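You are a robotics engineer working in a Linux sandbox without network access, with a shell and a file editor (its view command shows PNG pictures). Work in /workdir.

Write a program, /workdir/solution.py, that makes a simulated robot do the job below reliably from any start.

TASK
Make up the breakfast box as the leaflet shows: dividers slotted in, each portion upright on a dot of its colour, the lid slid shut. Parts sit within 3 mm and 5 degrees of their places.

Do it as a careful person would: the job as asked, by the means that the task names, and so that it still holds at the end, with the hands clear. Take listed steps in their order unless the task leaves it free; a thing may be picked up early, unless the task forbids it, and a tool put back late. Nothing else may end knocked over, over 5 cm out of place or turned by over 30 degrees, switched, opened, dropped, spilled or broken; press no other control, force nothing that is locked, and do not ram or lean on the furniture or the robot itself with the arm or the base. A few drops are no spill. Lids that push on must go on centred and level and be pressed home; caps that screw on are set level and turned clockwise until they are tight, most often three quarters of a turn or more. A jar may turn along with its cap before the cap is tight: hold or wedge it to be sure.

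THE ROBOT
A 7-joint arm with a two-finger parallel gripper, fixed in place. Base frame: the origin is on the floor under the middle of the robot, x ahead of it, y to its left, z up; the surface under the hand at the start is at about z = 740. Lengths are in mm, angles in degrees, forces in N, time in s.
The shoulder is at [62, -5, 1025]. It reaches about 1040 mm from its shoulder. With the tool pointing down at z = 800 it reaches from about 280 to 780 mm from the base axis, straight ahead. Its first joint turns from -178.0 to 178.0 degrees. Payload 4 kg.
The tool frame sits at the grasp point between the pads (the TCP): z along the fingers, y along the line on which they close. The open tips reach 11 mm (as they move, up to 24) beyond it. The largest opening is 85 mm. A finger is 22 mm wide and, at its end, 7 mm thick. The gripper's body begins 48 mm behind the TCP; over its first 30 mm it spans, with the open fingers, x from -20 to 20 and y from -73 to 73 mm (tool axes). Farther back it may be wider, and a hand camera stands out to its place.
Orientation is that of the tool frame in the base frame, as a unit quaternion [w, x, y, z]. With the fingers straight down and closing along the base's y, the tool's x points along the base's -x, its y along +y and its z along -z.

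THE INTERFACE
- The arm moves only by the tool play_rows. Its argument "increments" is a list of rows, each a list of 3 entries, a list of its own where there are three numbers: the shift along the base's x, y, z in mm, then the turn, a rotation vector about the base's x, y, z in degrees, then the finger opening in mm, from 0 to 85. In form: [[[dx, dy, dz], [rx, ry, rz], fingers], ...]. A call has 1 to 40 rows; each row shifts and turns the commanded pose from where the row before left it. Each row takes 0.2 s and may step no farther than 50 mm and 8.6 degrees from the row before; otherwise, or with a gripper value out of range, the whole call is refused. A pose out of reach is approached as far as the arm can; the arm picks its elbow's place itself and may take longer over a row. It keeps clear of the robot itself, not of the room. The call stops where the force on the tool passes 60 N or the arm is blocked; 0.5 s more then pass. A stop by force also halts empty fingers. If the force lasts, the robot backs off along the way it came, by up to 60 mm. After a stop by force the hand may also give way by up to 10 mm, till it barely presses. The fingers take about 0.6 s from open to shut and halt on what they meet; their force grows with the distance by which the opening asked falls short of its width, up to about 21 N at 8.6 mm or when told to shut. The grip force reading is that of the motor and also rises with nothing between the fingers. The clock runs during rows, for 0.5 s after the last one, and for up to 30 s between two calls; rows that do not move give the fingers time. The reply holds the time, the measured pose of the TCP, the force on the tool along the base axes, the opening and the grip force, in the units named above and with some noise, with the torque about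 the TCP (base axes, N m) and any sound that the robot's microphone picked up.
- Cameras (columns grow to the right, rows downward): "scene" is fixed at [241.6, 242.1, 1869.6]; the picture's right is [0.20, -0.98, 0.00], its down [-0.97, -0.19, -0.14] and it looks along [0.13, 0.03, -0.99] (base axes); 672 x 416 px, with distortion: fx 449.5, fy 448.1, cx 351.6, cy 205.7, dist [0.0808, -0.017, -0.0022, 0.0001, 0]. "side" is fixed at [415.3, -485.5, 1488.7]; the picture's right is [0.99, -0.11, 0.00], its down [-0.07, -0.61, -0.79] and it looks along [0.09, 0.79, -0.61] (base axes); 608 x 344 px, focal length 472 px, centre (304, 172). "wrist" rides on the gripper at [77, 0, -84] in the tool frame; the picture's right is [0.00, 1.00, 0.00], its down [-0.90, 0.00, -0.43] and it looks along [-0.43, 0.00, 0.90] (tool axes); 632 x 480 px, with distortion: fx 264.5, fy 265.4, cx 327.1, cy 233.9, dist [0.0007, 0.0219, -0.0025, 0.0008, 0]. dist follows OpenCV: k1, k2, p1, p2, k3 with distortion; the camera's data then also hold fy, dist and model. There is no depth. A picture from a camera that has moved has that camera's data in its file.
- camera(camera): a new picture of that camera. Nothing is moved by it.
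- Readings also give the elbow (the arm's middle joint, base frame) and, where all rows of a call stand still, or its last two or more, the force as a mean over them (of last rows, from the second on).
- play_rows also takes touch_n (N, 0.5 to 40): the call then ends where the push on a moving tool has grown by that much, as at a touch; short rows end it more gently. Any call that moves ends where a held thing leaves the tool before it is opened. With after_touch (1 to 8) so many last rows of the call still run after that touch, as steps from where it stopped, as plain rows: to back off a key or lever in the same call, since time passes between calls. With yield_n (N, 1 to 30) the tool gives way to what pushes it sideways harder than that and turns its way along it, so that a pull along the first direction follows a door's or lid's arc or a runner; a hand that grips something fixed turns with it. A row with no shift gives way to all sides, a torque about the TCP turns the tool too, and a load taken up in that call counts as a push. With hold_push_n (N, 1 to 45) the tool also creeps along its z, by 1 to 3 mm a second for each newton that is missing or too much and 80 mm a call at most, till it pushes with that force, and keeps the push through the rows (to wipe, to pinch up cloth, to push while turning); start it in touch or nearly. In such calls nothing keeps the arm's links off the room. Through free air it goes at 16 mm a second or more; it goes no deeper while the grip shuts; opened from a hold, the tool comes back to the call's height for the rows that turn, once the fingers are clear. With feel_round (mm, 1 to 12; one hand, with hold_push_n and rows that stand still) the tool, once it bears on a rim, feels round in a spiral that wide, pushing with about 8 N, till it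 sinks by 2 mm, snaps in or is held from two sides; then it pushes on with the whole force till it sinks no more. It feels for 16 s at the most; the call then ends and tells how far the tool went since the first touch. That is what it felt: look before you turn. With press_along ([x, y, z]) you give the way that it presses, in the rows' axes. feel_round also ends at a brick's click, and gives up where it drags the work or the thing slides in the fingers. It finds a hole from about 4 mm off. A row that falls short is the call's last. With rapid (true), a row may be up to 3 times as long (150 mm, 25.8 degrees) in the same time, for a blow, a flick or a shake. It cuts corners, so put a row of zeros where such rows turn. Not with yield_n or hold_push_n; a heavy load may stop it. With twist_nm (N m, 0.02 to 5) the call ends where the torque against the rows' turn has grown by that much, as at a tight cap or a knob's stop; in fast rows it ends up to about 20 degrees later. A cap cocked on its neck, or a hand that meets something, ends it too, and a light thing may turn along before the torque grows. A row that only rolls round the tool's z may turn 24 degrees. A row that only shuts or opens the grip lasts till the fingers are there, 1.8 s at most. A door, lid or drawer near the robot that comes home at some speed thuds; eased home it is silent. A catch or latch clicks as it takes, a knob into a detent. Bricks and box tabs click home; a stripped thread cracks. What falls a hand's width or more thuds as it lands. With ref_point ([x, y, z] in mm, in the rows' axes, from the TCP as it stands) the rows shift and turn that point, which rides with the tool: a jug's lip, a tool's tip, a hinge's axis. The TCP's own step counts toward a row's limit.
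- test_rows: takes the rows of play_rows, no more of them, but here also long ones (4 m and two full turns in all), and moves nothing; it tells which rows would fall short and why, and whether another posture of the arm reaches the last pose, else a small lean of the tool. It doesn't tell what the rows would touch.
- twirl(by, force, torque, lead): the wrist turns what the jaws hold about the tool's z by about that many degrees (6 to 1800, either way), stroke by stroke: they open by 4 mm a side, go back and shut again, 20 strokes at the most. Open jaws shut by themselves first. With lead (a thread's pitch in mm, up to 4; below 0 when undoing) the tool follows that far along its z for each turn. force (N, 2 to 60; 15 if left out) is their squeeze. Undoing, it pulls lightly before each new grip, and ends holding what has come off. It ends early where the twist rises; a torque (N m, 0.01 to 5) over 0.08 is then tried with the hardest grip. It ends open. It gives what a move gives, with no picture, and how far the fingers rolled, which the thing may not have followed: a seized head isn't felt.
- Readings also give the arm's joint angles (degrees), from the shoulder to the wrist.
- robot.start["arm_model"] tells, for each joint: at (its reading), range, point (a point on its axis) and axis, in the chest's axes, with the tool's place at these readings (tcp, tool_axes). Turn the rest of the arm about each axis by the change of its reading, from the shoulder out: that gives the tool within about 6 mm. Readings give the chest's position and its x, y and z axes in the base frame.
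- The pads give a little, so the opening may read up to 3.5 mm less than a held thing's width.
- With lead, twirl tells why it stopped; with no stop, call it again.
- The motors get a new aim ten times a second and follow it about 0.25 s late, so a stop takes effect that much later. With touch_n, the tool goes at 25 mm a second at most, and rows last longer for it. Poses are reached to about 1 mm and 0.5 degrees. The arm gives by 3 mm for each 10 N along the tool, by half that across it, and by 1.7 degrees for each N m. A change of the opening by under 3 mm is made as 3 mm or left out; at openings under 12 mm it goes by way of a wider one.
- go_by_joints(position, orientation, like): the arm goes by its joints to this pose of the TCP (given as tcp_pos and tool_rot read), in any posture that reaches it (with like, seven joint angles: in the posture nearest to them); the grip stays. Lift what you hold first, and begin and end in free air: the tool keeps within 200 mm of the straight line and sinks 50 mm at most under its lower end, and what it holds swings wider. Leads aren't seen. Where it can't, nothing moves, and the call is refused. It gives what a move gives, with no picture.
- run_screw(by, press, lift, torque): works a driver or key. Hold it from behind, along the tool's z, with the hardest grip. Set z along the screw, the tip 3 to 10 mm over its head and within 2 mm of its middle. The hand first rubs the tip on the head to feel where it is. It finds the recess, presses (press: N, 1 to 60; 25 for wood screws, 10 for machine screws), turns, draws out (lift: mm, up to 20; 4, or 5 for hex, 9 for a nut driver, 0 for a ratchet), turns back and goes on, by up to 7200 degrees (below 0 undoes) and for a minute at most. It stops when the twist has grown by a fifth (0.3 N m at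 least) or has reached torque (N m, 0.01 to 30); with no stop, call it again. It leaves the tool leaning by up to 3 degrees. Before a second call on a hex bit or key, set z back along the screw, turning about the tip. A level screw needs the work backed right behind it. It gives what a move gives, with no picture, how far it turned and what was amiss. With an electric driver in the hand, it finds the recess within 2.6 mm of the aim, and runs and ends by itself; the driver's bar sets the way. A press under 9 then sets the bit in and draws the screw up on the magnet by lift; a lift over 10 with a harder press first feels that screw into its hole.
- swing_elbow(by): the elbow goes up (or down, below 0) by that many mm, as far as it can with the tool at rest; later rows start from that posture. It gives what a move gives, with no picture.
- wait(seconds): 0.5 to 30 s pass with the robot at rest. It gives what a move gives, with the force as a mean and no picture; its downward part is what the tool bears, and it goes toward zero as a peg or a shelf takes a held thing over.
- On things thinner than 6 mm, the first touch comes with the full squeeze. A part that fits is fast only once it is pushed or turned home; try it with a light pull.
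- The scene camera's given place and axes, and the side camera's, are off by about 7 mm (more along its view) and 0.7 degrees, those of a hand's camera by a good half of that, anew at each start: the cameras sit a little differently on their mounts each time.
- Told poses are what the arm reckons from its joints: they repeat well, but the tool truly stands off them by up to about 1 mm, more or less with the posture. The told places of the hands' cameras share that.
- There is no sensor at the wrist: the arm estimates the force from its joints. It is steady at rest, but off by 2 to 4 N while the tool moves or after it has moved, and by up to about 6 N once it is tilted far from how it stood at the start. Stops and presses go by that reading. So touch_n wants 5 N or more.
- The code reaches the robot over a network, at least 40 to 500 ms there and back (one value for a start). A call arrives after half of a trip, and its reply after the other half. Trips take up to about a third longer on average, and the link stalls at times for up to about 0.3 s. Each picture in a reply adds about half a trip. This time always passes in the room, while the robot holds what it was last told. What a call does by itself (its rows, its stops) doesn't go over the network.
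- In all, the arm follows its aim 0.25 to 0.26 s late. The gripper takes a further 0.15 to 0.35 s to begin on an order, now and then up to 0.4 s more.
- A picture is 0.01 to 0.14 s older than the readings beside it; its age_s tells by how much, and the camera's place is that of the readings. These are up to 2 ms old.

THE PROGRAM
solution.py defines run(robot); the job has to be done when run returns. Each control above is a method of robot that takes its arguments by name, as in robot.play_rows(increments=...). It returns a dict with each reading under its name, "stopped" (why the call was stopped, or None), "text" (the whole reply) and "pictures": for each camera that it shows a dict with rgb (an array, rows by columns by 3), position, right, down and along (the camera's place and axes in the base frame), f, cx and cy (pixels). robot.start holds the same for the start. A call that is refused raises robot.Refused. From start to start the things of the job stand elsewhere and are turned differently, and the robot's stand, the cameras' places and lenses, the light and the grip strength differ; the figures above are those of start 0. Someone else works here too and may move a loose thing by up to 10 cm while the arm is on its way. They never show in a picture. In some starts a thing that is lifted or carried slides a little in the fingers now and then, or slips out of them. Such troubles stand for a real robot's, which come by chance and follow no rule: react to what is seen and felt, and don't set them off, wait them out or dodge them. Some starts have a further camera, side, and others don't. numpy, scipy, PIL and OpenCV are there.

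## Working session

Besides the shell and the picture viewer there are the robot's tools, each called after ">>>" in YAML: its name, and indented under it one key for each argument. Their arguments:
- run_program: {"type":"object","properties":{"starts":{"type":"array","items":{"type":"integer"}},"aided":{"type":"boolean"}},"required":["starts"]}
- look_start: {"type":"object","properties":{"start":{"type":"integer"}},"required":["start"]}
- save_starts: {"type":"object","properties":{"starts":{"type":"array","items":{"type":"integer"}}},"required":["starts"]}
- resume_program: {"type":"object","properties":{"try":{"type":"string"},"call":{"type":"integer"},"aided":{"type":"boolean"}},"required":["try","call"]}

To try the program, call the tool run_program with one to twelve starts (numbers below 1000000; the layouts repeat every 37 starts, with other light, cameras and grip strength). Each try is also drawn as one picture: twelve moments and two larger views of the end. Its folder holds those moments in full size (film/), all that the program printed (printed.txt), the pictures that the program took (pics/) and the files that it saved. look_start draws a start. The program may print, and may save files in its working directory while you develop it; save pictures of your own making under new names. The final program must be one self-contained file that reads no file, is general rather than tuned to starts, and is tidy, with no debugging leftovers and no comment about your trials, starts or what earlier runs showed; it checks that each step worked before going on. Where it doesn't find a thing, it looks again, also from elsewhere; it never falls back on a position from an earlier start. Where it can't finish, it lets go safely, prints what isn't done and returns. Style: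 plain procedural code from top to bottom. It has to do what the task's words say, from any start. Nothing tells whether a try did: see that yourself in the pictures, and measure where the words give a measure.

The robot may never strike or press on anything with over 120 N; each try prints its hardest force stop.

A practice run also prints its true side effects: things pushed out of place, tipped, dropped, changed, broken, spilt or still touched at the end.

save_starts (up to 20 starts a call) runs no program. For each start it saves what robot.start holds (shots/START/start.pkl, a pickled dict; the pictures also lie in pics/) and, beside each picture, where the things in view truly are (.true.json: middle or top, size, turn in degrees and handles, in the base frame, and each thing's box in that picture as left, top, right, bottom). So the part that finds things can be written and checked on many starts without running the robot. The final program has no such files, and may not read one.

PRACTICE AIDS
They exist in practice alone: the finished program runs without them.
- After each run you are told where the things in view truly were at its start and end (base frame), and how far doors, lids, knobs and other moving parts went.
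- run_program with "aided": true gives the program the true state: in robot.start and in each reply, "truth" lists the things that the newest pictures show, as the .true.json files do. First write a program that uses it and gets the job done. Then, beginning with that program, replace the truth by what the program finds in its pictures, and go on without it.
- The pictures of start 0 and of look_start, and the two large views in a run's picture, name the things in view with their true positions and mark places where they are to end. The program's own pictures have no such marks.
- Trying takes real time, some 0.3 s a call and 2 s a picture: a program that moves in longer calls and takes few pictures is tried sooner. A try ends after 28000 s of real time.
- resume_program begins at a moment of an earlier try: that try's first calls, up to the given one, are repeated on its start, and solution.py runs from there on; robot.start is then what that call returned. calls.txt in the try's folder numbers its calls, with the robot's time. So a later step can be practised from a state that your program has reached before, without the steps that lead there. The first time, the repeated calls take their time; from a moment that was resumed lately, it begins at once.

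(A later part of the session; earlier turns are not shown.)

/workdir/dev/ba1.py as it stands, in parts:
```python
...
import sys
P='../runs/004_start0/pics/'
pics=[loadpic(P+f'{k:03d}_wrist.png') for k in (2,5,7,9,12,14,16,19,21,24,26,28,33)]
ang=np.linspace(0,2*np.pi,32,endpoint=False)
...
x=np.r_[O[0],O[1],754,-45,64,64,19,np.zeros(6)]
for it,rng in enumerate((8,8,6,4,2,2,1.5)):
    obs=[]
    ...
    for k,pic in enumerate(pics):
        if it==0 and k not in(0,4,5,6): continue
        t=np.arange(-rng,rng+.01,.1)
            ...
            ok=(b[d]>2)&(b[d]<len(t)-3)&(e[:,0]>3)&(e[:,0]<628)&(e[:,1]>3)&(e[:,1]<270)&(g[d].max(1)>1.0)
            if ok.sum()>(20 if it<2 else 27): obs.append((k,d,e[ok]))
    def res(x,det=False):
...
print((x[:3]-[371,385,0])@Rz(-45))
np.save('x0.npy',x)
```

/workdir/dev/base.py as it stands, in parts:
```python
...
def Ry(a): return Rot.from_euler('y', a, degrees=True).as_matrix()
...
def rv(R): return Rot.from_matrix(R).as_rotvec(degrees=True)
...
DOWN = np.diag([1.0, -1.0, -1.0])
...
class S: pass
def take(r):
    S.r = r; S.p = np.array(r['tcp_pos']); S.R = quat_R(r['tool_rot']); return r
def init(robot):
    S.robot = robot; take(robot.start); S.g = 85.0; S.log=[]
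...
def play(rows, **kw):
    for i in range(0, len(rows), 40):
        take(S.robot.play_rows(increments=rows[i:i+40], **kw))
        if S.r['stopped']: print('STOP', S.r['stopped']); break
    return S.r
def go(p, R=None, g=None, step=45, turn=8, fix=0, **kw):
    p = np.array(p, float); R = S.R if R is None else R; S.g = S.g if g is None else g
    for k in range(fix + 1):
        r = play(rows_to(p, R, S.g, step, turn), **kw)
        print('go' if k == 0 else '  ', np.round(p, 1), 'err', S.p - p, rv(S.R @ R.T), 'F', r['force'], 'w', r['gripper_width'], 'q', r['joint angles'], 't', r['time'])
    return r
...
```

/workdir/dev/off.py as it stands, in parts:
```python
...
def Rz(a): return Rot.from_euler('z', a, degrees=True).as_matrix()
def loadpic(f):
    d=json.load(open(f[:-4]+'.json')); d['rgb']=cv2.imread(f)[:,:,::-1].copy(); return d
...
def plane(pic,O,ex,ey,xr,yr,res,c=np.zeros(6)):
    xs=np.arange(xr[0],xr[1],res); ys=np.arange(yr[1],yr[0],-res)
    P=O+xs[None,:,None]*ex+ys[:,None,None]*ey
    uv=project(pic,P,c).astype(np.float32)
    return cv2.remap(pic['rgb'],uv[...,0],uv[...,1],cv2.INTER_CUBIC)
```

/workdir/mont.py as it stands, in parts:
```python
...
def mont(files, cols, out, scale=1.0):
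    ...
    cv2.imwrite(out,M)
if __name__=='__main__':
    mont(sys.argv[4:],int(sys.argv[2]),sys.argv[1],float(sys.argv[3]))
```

View /workdir/v/a.png

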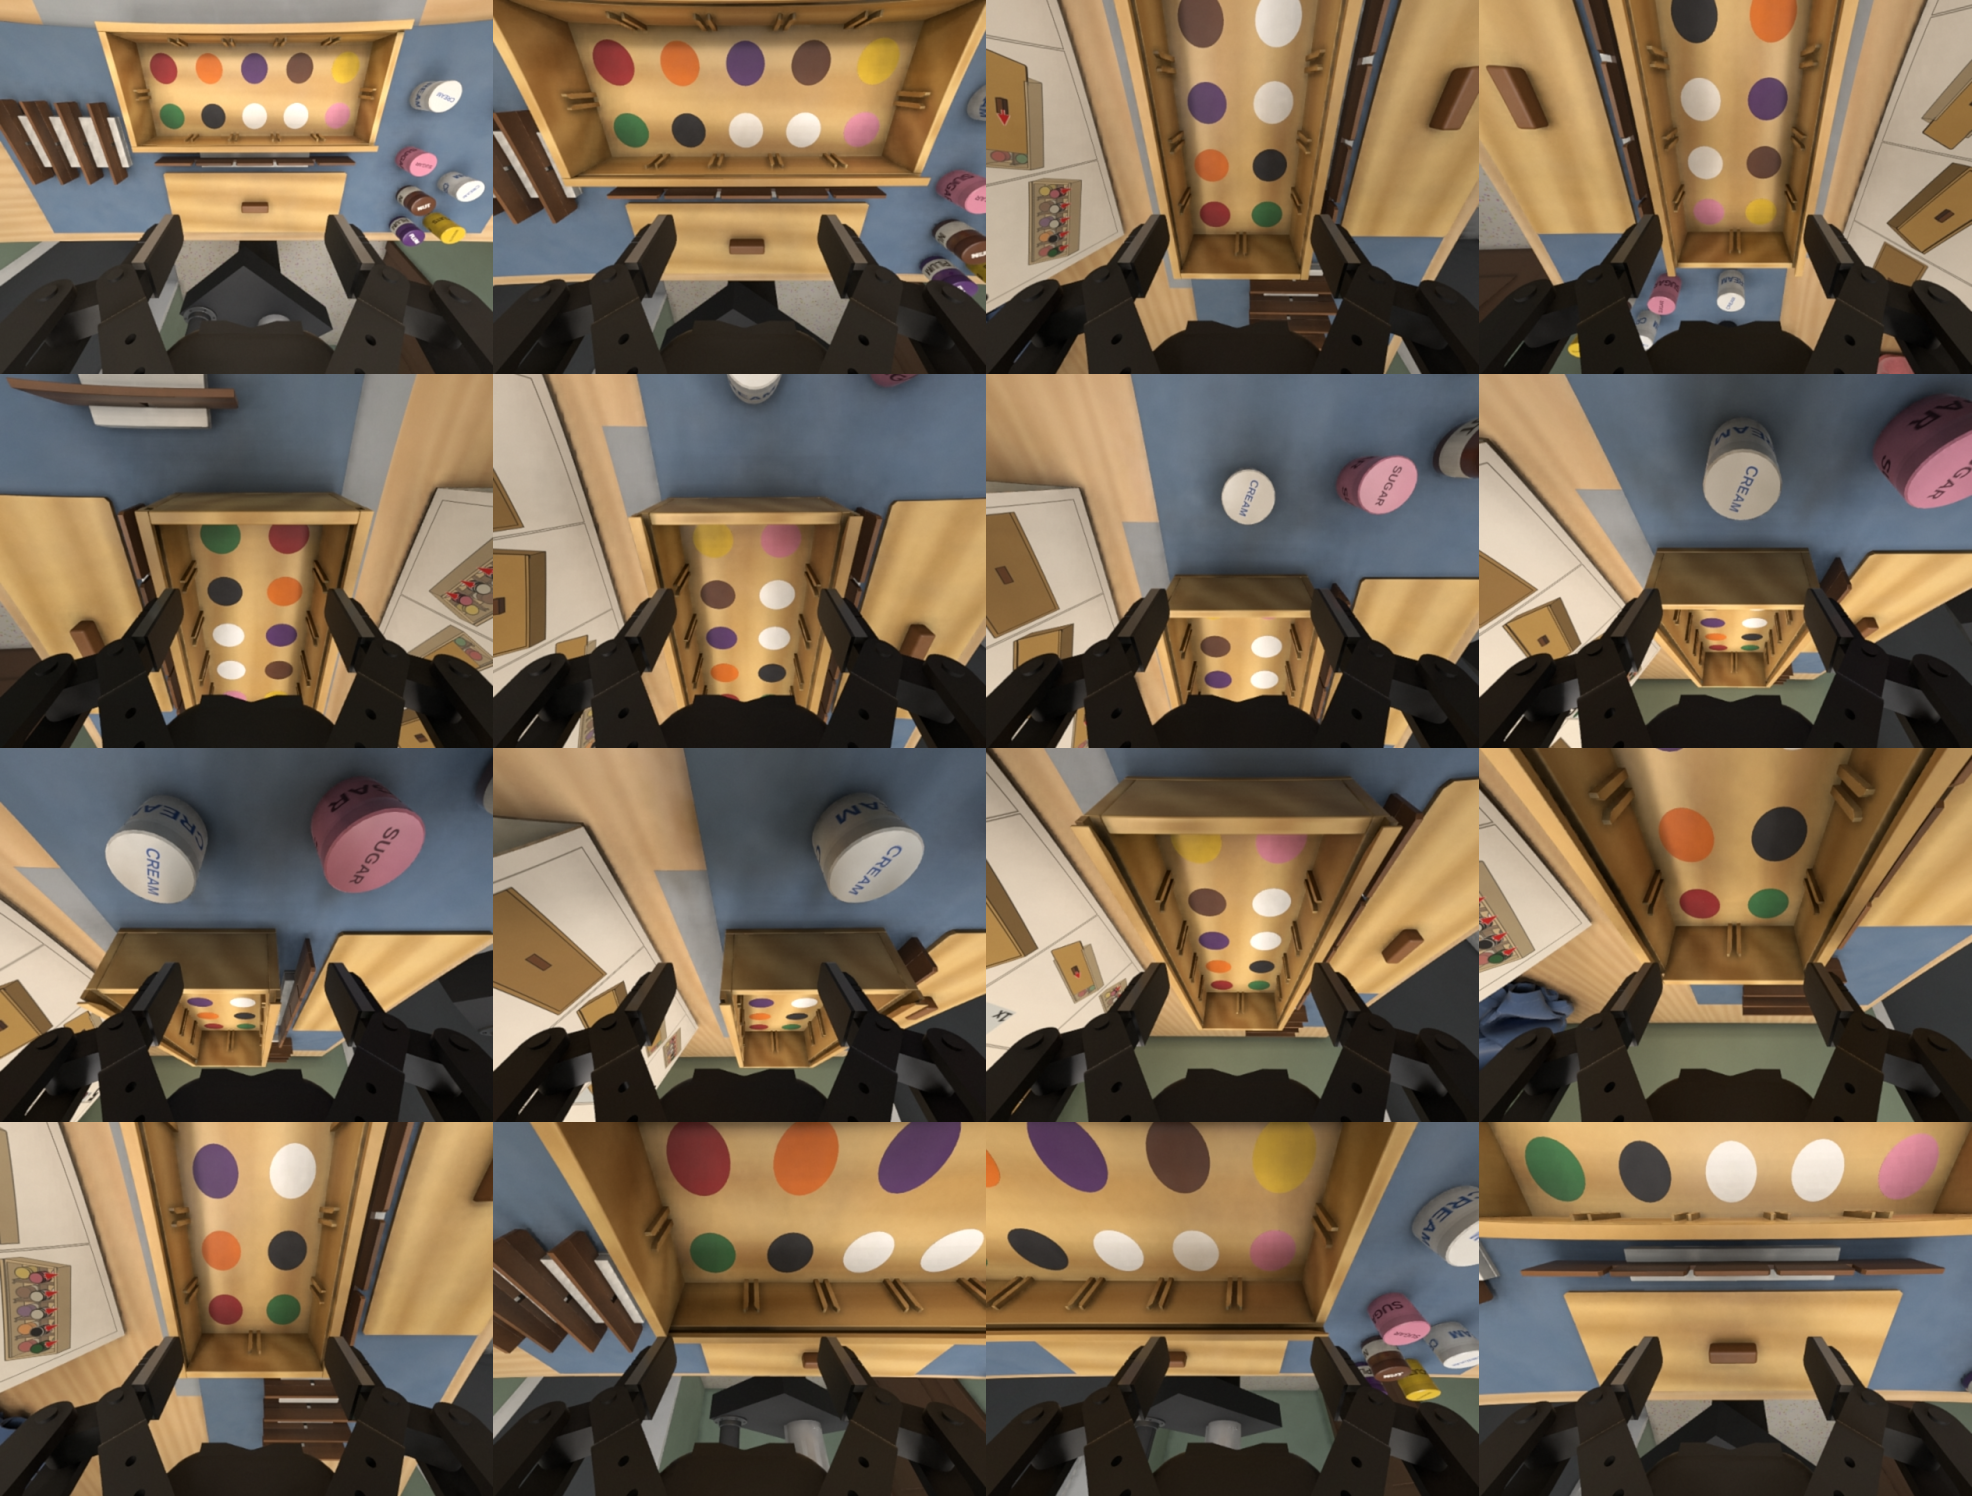

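```bash
cd /workdir/dev; sed -e "s/004_start0/005_start0/; s/(2,5,7,9,12,14,16,19,21,24,26,28,33)/(6,12,17,22,27,30,41,43,46,48,51,53)/; s/if it==0 and k not in(0,4,5,6): continue//; s/^x=np.r_.*/x=np.load('x0.npy')/; s/(8,8,6,4,2,2,1.5)/(3,2,1.5)/; s/np.save('x0.npy'/np.save('x5.npy'/; s/(20 if it<2 else 27)/27/" ba1.py > ba2.py; python3 ba2.py
cat > geo.py <<'E'
from off import *
x=np.load('x5.npy'); c=x[7:]; A=Rz(x[3]); O=x[:3]
P='../runs/005_start0/pics/'
L=lambda k: loadpic(P+f'{k:03d}_wrist.png')
W=lambda *p: O+A@np.array(p,float)
U,V,Z=A[:,0],A[:,1],A[:,2]
def grid(k,O_,ex,ey,xr,yr,res,gain=1.3,st=5):
    im=plane(L(k),O_,ex,ey,xr,yr,res,c)[:,:,::-1].astype(float)
    im=np.clip(255*(im/255)**0.75*gain/1.15,0,255).astype(np.uint8).copy()
    for a in range(int(np.ceil(xr[0]/st)*st),int(xr[1]),st):
        px=int(round((a-xr[0])/res)); cv2.line(im,(px,0),(px,8),(255,0,0),1)
        if a%(2*st)==0: cv2.putText(im,str(a),(px-10,20),0,.4,(255,255,255),1)
        for b in range(int(np.ceil(yr[0]/st)*st),int(yr[1]),st):
            cv2.circle(im,(px,int(round((yr[1]-b)/res))),1,(255,255,0),-1)
    for b in range(int(np.ceil(yr[0]/st)*st),int(yr[1]),st):
        py=int(round((yr[1]-b)/res)); cv2.putText(im,str(b),(2,py+4),0,.4,(255,255,255),1)
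    cv2.putText(im,f'#{k}',(40,40),0,.6,(0,0,255),2)
    return im
if __name__=='__main__':
    import sys; sys.path.append('..'); from mont import mont
    mont([grid(48,W(0,-62,0),U,Z,(-125,-65),(-5,75),.125),grid(51,W(0,-62,0),U,Z,(65,125),(-5,75),.125),
     grid(36,W(164,0,0),V,Z,(-80,-20),(-10,70),.125),grid(39,W(164,0,0),V,Z,(20,80),(-10,70),.125),
     grid(41,W(164,0,0),V,Z,(-80,-20),(-10,70),.125),grid(41,W(164,0,0),V,Z,(20,80),(-10,70),.125),
     grid(43,W(-158,0,0),V,Z,(-30,30),(-5,75),.125),grid(46,W(-158,0,0),V,Z,(-30,30),(-5,75),.125),
     ],4,'../v/a.png')
E
python3 geo.py
```

```text
0 59 [439.56 455.38 755.85 -44.96  63.97  63.87  18.91   0.77   2.43  -3.46  -0.34  -0.14   0.12] 0.33918968395832094 0.13963795521988587
1 57 [439.57 455.38 755.95 -44.96  63.97  63.88  18.93   0.78   2.51  -3.55  -0.33  -0.14   0.12] 0.243708974723638 0.12196945411324478
2 55 [439.56 455.38 755.92 -44.98  63.97  63.86  18.93   0.76   2.47  -3.51  -0.33  -0.15   0.13] 0.20947621819559725 0.1135593373728998
0 10 [-0.16  0.06 -0.04] [0.05 0.06 0.13]
1 10 [ 0.01 -0.14 -0.  ] [0.06 0.05 0.09]
2 4 [ 0.02 -0.05 -0.04] [0.06 0.02 0.1 ]
3 4 [-0.08 -0.11  0.01] [0.05 0.06 0.08]
6 4 [ 0.05 -0.17  0.06] [0.18 0.03 0.11]
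7 4 [-0.35  0.3   0.02] [0.11 0.1  0.02]
8 6 [ 0.06  0.02 -0.04] [0.06 0.03 0.07]
9 4 [0.34 0.13 0.04] [0.09 0.05 0.08]
10 4 [0.14 0.23 0.05] [0.12 0.04 0.08]
11 5 [ 0.08 -0.03  0.06] [0.07 0.01 0.07]
[ -1.29  98.25 755.92]
```

View /workdir/v/a.png

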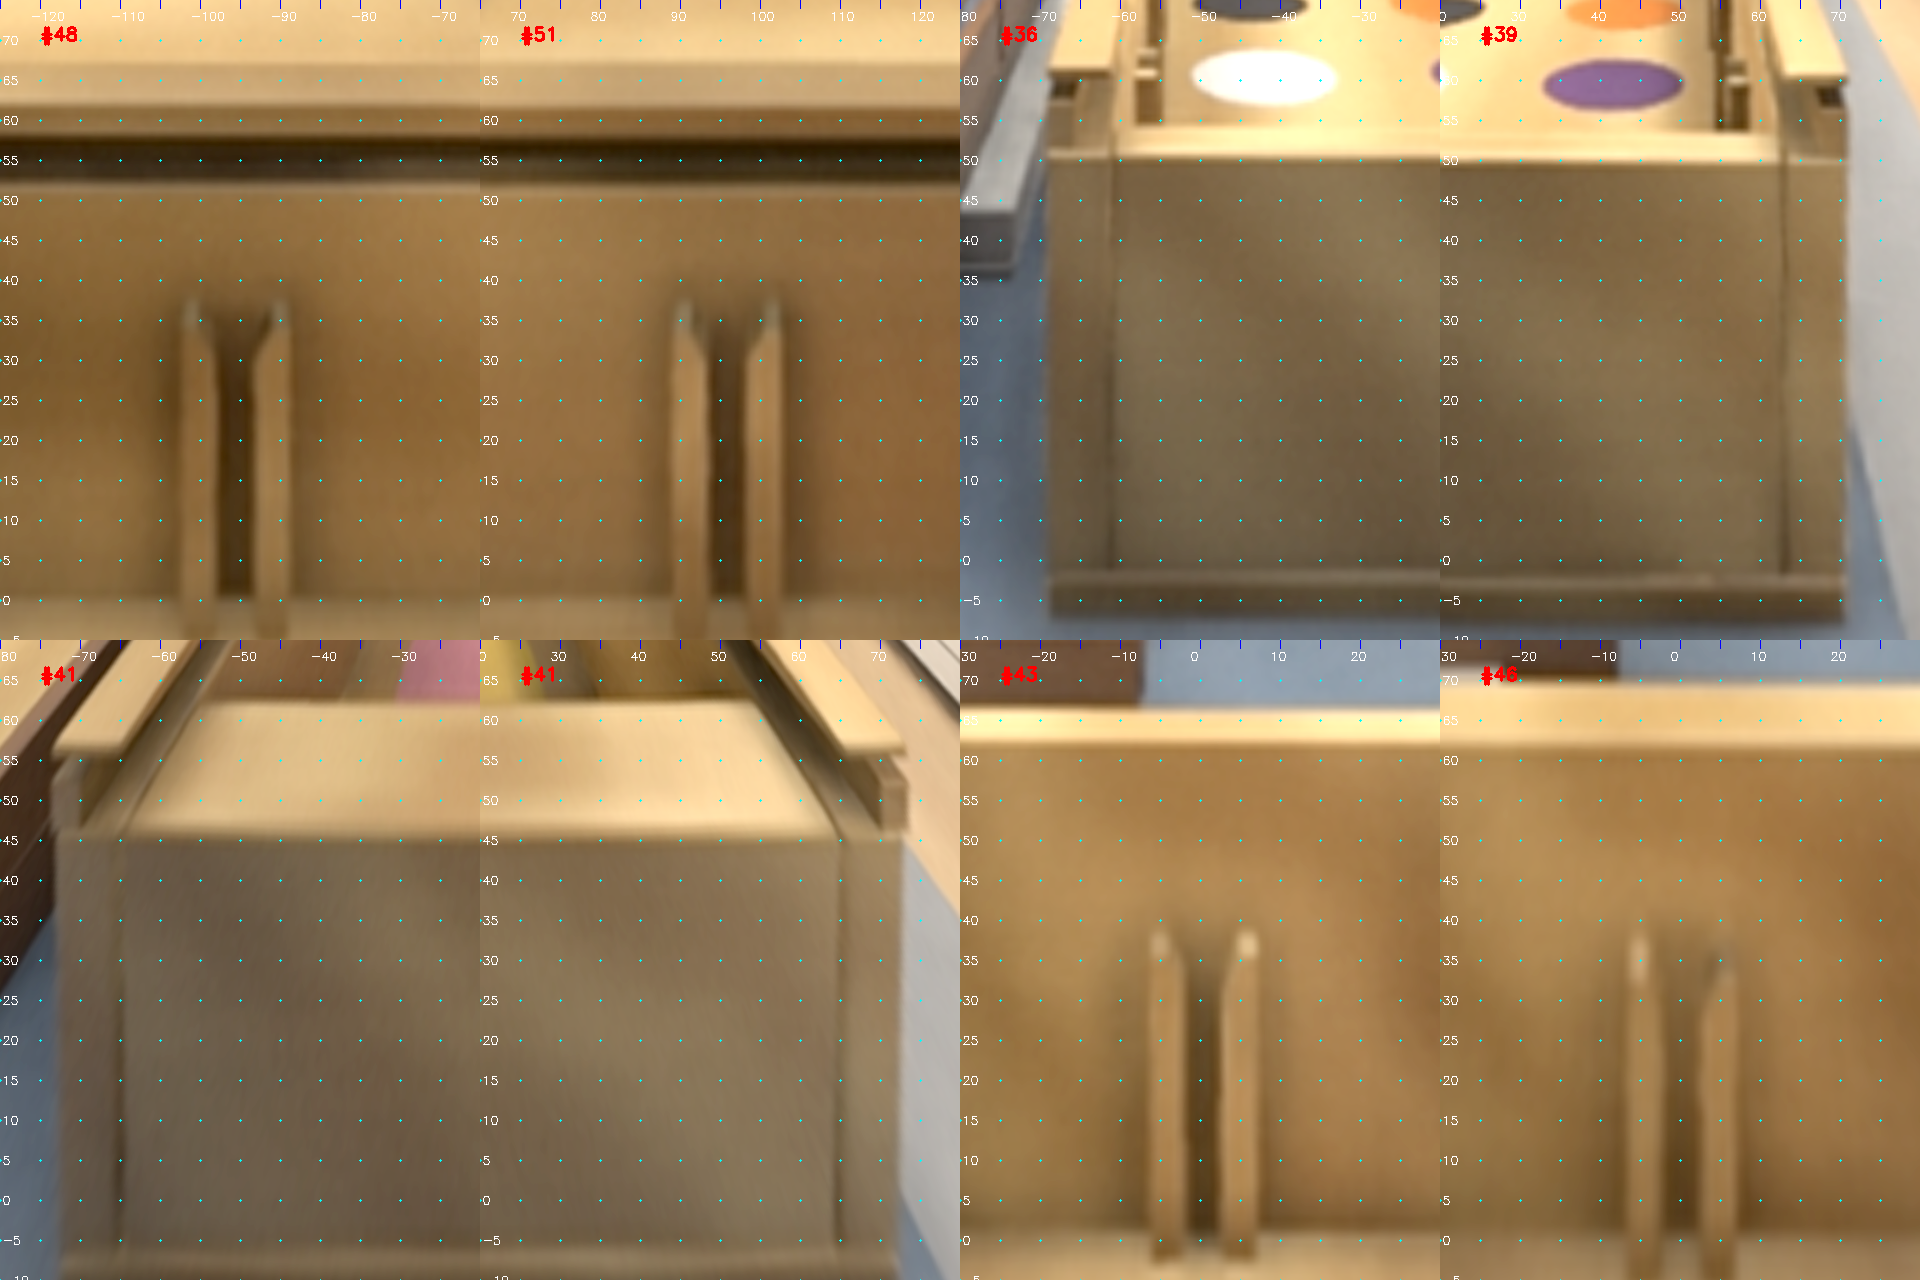

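```bash
cd /workdir/dev; cat > g2.py <<'E'
from geo import *
import sys; sys.path.append('..'); from mont import mont
mont([grid(36,W(166,0,0),V,Z,(-80,-50),(42,70),1/16,st=2),grid(39,W(166,0,0),V,Z,(50,80),(42,70),1/16,st=2),
     grid(41,W(166,0,0),V,Z,(-80,-50),(42,70),1/16,st=2),grid(41,W(166,0,0),V,Z,(50,80),(42,70),1/16,st=2),
     grid(51,W(0,-62,0),U,Z,(130,190),(25,81),1/8),grid(36,W(0,62,0),U,Z,(130,190),(25,81),1/8),
     grid(30,W(0,0,52),U,V,(130,190),(30,86),1/8),grid(30,W(0,0,62),U,V,(130,190),(-86,-30),1/8),
     grid(27,W(0,0,62),U,V,(-190,-130),(-86,-30),1/8),grid(48,W(0,-62,0),U,Z,(-190,-130),(25,81),1/8),
     grid(55,W(0,-98,0),U,Z,(-10,50),(-15,41),1/8),grid(27,W(-227,0,0),V,Z,(-100,-40),(-15,41),1/8),
     ],4,'../v/a.png')
P='../runs/005_start0/pics/'
mont([P+f'{k:03d}_wrist.png' for k in (55,58,62,65,67,69,72,74,77,79,82,85)],4,'../v/b.png',.78)
E
python3 g2.py
```

```text
(no output)
```

View /workdir/v/a.png

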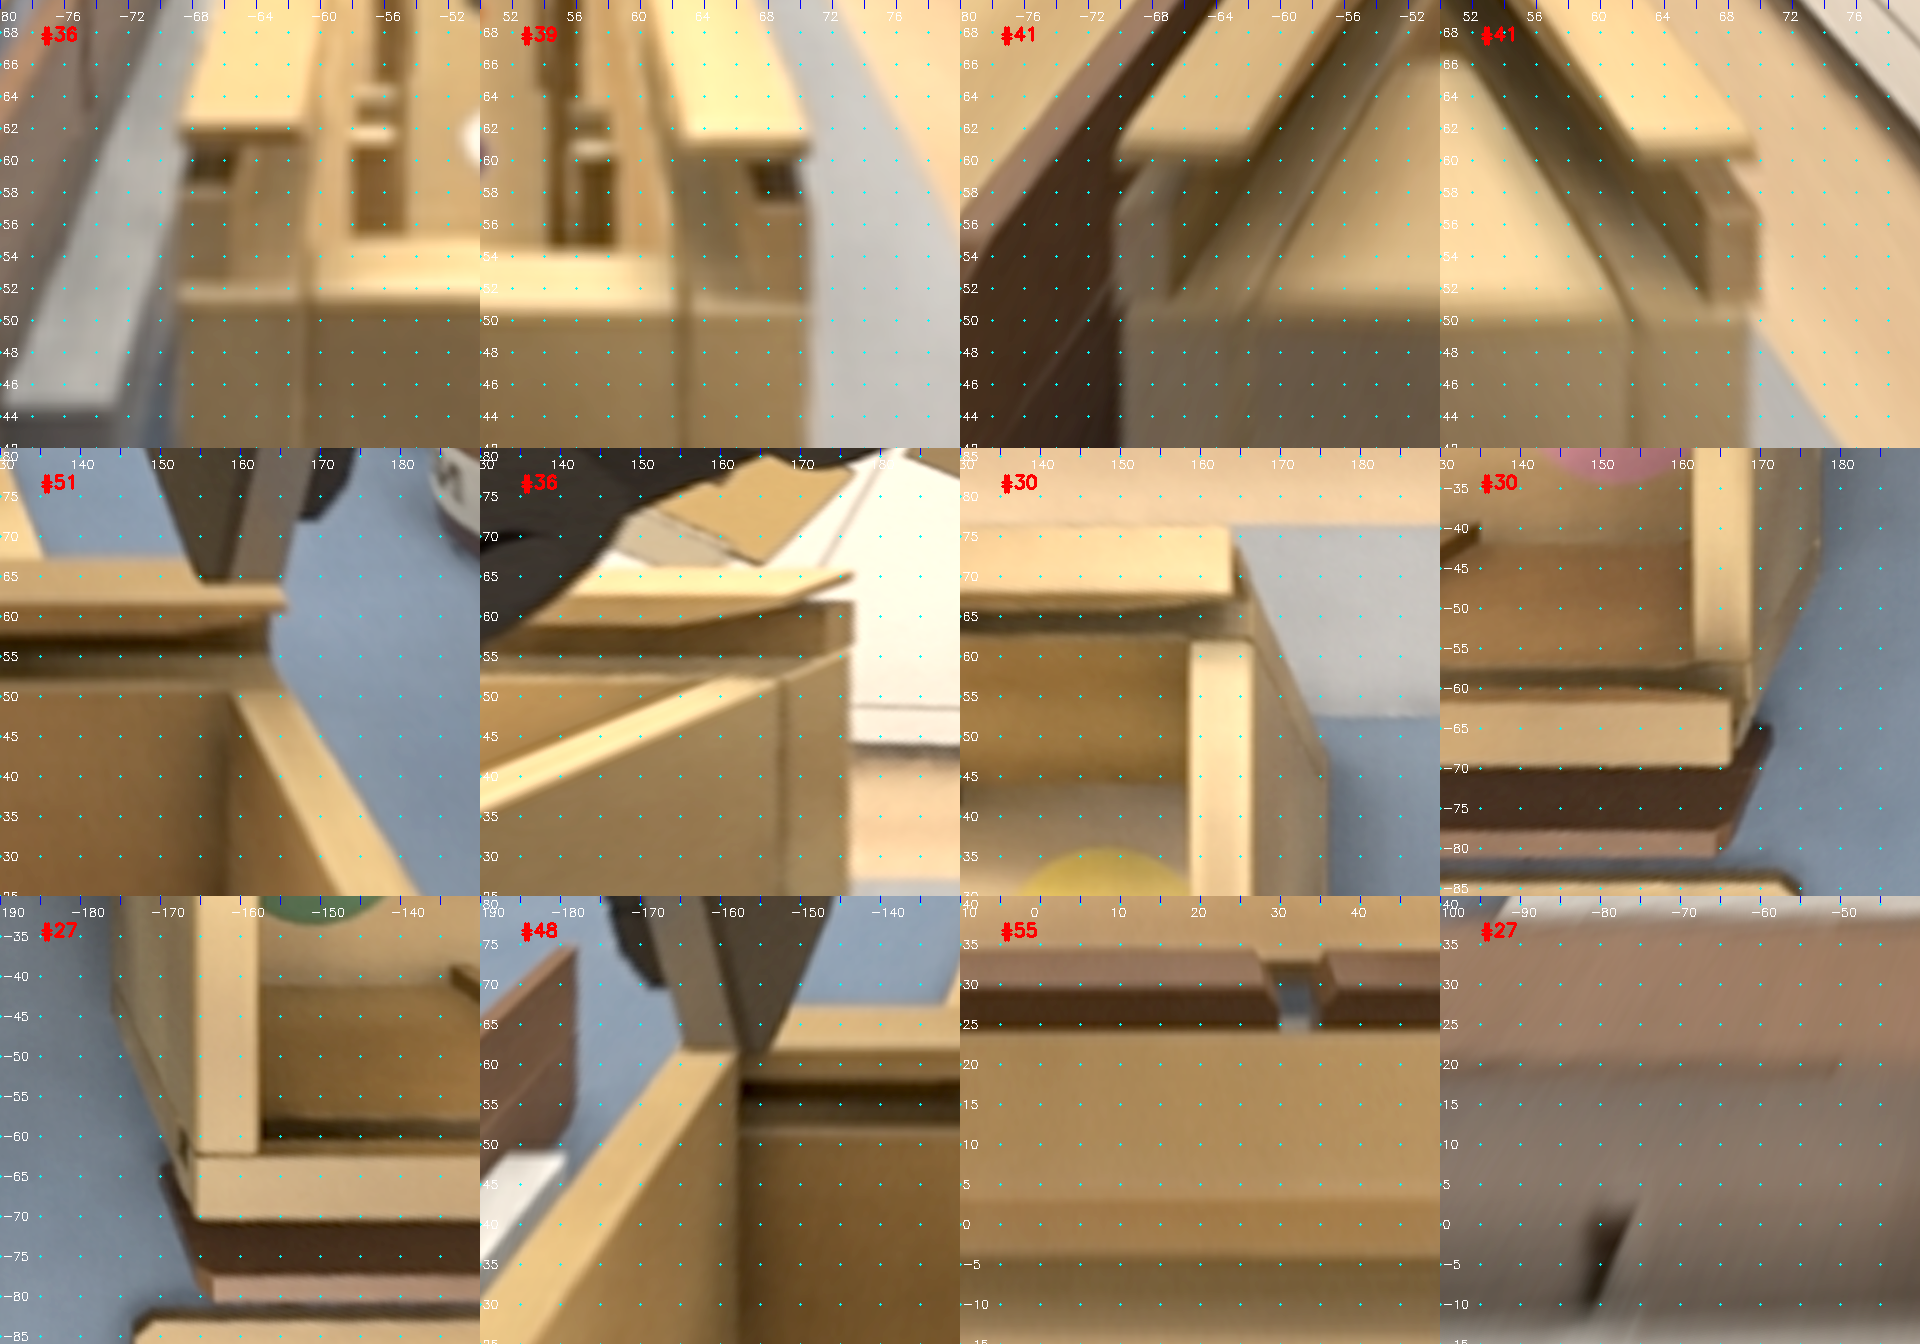

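View /workdir/v/b.png

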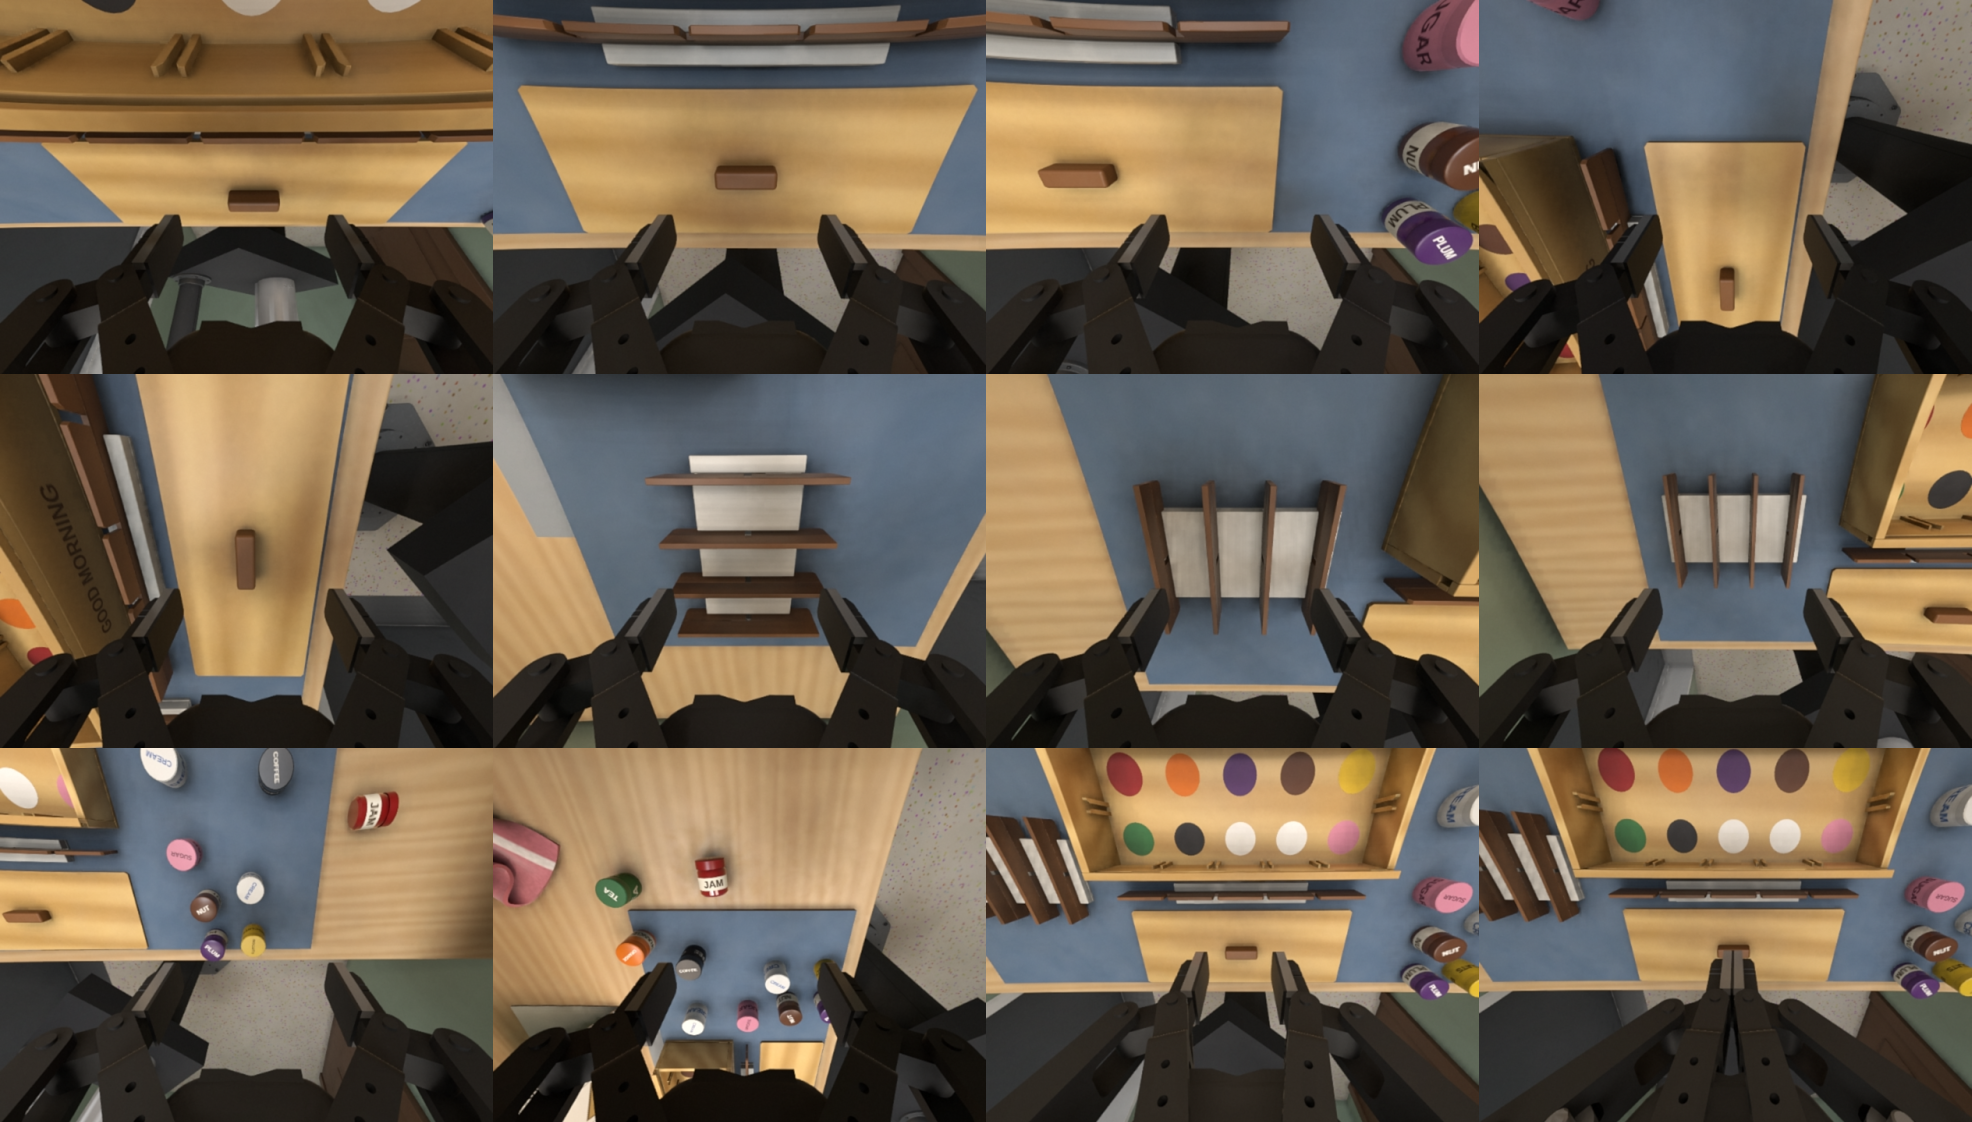

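```bash
cd /workdir
cat > dev/e1.py <<'E'
def run(robot):
    init(robot)
    tr = robot.start['truth']
    ld = [t for t in tr if t['name'] == 'long divider'][0]
    A = Rz(ld['yaw']); O = np.array(ld['centre']) + A @ [0, 98, 0]; O[2] = 0
    W = lambda x, y, z: O + A @ np.array([x, y, z])
    def T(yaw=0, tilt=0): return A @ Rz(yaw) @ DOWN @ Ry(tilt)
    go(W(0, 0, 900), T(0))
    c = W(0,0,900)
    def show(tag):
        print(tag, (S.p - c) @ A, rv(S.R @ T(0).T), S.r['force'], S.r['gripper_width'], S.r['grasp_force'], S.r['time'], S.r['stopped'])
    for k in range(4): take(robot.wait(seconds=0.5)); show('wait')
    for d in ([100,0,0],[-100,0,0],[0,-60,0],[0,60,0],[0,0,-40],[0,0,40]):
        d = A @ d; c = c + d
        play([[(d/3).tolist(),[0,0,0],85]]*3); show('move')
        for k in range(3): take(robot.wait(seconds=0.5)); show('  wait')
    for d in ([1,0,0],)*3+([-1,0,0],)*4+([0,1,0],)*3+([0,-1,0],)*3:
        d = A @ d * .5; c = c + d
        play([[d.tolist(),[0,0,0],85]]); show('small')
    for g in (0, 20, 40, 60, 85):
        go(W(-300,-200,800), T(0), g=g); go(S.p, T(0), g=g)
        r = play([[[0,0,-4],[0,0,0],g]]*15, touch_n=6); print(g, S.p[2], r['force'], r['stopped'], r['gripper_width'], r['grasp_force'])
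        take(robot.wait(seconds=0.5)); print('   ', S.p[2], S.r['force'])
        go(S.p+[0,0,30])
    print(r['text'])
    go(W(-300,-200,900), T(0), g=0)
    for p,z in (((0,0),775),((0,66),850),((162,0),850)):
        go(W(*p,870), T(0), g=0); go(W(*p,z+15), T(0), g=0)
        r = play([[[0,0,-2],[0,0,0],0]]*30, touch_n=6); print(p, S.p[2], r['force'], r['stopped'])
        take(robot.wait(seconds=0.5)); print('   ', S.p[2], S.r['force'])
        go(W(*p,870))
E
cat dev/base.py dev/e1.py > solution.py
```

```text
(no output)
```

>>> run_program:
  starts: [0]
  aided: true

```text
start 0: the program ran to its end; ended at 110 s after 83 calls; force stops 0; side effects: none; picture: runs/006_start0/film.png
truly, at the start (base frame, mm): long divider middle [371.0, 385.0, 770.0], turned -45.0 degrees; short divider middle [139.0, 653.0, 770.0], turned 45.0 degrees; short divider middle [169.0, 623.0, 770.0], turned 45.0 degrees; short divider middle [199.0, 593.0, 770.0], turned 45.0 degrees; short divider middle [229.0, 564.0, 770.0], turned 45.0 degrees; strawberry jam jar middle [757.0, 62.0, 759.0], turned -130.0 degrees; marmalade jar middle [769.0, 214.0, 772.0], turned 84.0 degrees; plum jam jar middle [473.0, 84.0, 772.0], turned -92.0 degrees; nut spread jar middle [516.0, 136.0, 772.0], turned -19.0 degrees; biscuit roll middle [523.0, 45.0, 772.0], turned -140.0 degrees; green tea tin middle [833.0, 160.0, 762.0], turned 0.0 degrees; ground coffee tin middle [695.0, 179.0, 771.0], turned -130.0 degrees; creamer tub middle [581.0, 107.0, 769.0], turned -167.0 degrees; creamer tub middle [614.0, 273.0, 769.0], turned 114.0 degrees; sugar drum middle [552.0, 201.0, 769.0], turned 122.0 degrees; sliding lid middle [304.0, 318.0, 760.0], turned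 -45.0 degrees
truly, at the end (base frame, mm): long divider middle [371.0, 385.0, 770.0], turned -45.0 degrees; short divider middle [139.0, 653.0, 770.0], turned 45.0 degrees; short divider middle [169.0, 623.0, 770.0], turned 45.0 degrees; short divider middle [199.0, 593.0, 770.0], turned 45.0 degrees; short divider middle [229.0, 564.0, 770.0], turned 45.0 degrees; strawberry jam jar middle [757.0, 62.0, 759.0], turned -130.0 degrees; marmalade jar middle [769.0, 214.0, 772.0], turned 84.0 degrees; plum jam jar middle [473.0, 84.0, 772.0], turned -92.0 degrees; nut spread jar middle [516.0, 136.0, 772.0], turned -19.0 degrees; biscuit roll middle [523.0, 45.0, 772.0], turned -140.0 degrees; green tea tin middle [833.0, 160.0, 762.0], turned 0.0 degrees; ground coffee tin middle [695.0, 179.0, 771.0], turned -130.0 degrees; creamer tub middle [581.0, 107.0, 769.0], turned -167.0 degrees; creamer tub middle [614.0, 273.0, 769.0], turned 114.0 degrees; sugar drum middle [552.0, 201.0, 769.0], turned 122.0 degrees; sliding lid middle [304.0, 318.0, 760.0], turned -45.0 degrees
7 525.  900. ] err [0.06 0.19 0.1 ] [ 0.04  0.11 -0.03] F [0.1, -1.8, 0.9] w 0.0 q [91.1, 36.5, 7.0, 82.8, -4.8, 60.9, -128.0] t 84.5
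go [440.3 454.3 870. ] err [ 0.6  0.1 -0.2] [0.13 0.32 0.08] F [0.2, 0.3, -0.9] w 0.0 q [53.4, 47.0, 7.5, 68.0, -6.4, 65.4, -90.5] t 86.9
go [440.3 454.3 790. ] err [-0.7 -0.2 -0.5] [-0.3  -0.12 -0.03] F [-1.2, -1.5, -0.9] w 0.0 q [53.9, 52.8, 7.4, 72.4, -6.9, 55.4, -90.4] t 88.1
STOP stopped in row 10: the force on the tool changed by as much as was asked; the commanded pose now lies on the row's line, as far along as the tool got
(0, 0) 778.4 [-0.8, -0.6, -0.1] stopped in row 10: the force on the tool changed by as much as was asked; the commanded pose now lies on the row's line, as far along as the tool got
    778.4 [-0.6, -0.9, -0.4]
go [440.3 454.3 870. ] err [-0.4 -0.3  0.4] [0. 0. 0.] F [-0.3, -0.2, 0.0] w 0.0 q [54.1, 46.9, 8.2, 68.2, -6.3, 65.4, -90.8] t 93.2
go [487. 501. 870.] err [-0.17 -0.57 -0.7 ] [ 0.06 -0.15  0.08] F [-0.6, -0.1, -0.1] w 0.0 q [52.5, 56.6, 8.4, 47.7, -7.1, 75.9, -91.0] t 94.4
go [487. 501. 865.] err [0.23 0.63 0.1 ] [ 0.06 -0.15  0.08] F [-0.1, -0.7, -0.1] w 0.0 q [52.5, 57.1, 8.4, 47.6, -7.1, 75.5, -91.0] t 95.3
STOP stopped in row 15: the force on the tool changed by as much as was asked; the commanded pose now lies on the row's line, as far along as the tool got
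(0, 66) 840.9 [0.2, -1.4, 0.8] stopped in row 15: the force on the tool changed by as much as was asked; the commanded pose now lies on the row's line, as far along as the tool got
    840.9 [0.3, -1.5, 1.7]
go [487. 501. 870.] err [-0.47  0.03 -0.6 ] [-0.04 -0.11 -0.  ] F [0.4, -0.1, -0.7] w 0.0 q [52.5, 56.7, 8.4, 47.6, -7.1, 75.9, -91.1] t 100.9
go [554.8 339.7 870. ] err [0.25 0.35 0.8 ] [0.15 0.06 0.08] F [0.4, -0.3, -0.6] w 0.0 q [38.0, 47.9, 7.8, 66.0, -6.6, 66.5, -74.9] t 102.3
go [554.8 339.7 865. ] err [-0.45 -0.05 -0.1 ] [-0.11  0.04  0.08] F [0.5, -1.6, -0.4] w 0.0 q [38.2, 48.3, 8.0, 66.4, -6.5, 65.8, -75.2] t 103.1
STOP stopped in row 20: the force on the tool changed by as much as was asked; the commanded pose now lies on the row's line, as far along as the tool got
(162, 0) 830.5 [-0.2, -0.6, 0.9] stopped in row 20: the force on the tool changed by as much as was asked; the commanded pose now lies on the row's line, as far along as the tool got
    830.5 [-0.4, -0.7, 1.3]
go [554.8 339.7 870. ] err [-0.45 -0.05 -0.2 ] [ 0.06 -0.15  0.  ] F [1.0, 0.5, -0.4] w 0.0 q [38.3, 47.9, 8.1, 66.2, -6.5, 66.4, -75.2] t 109.7
```

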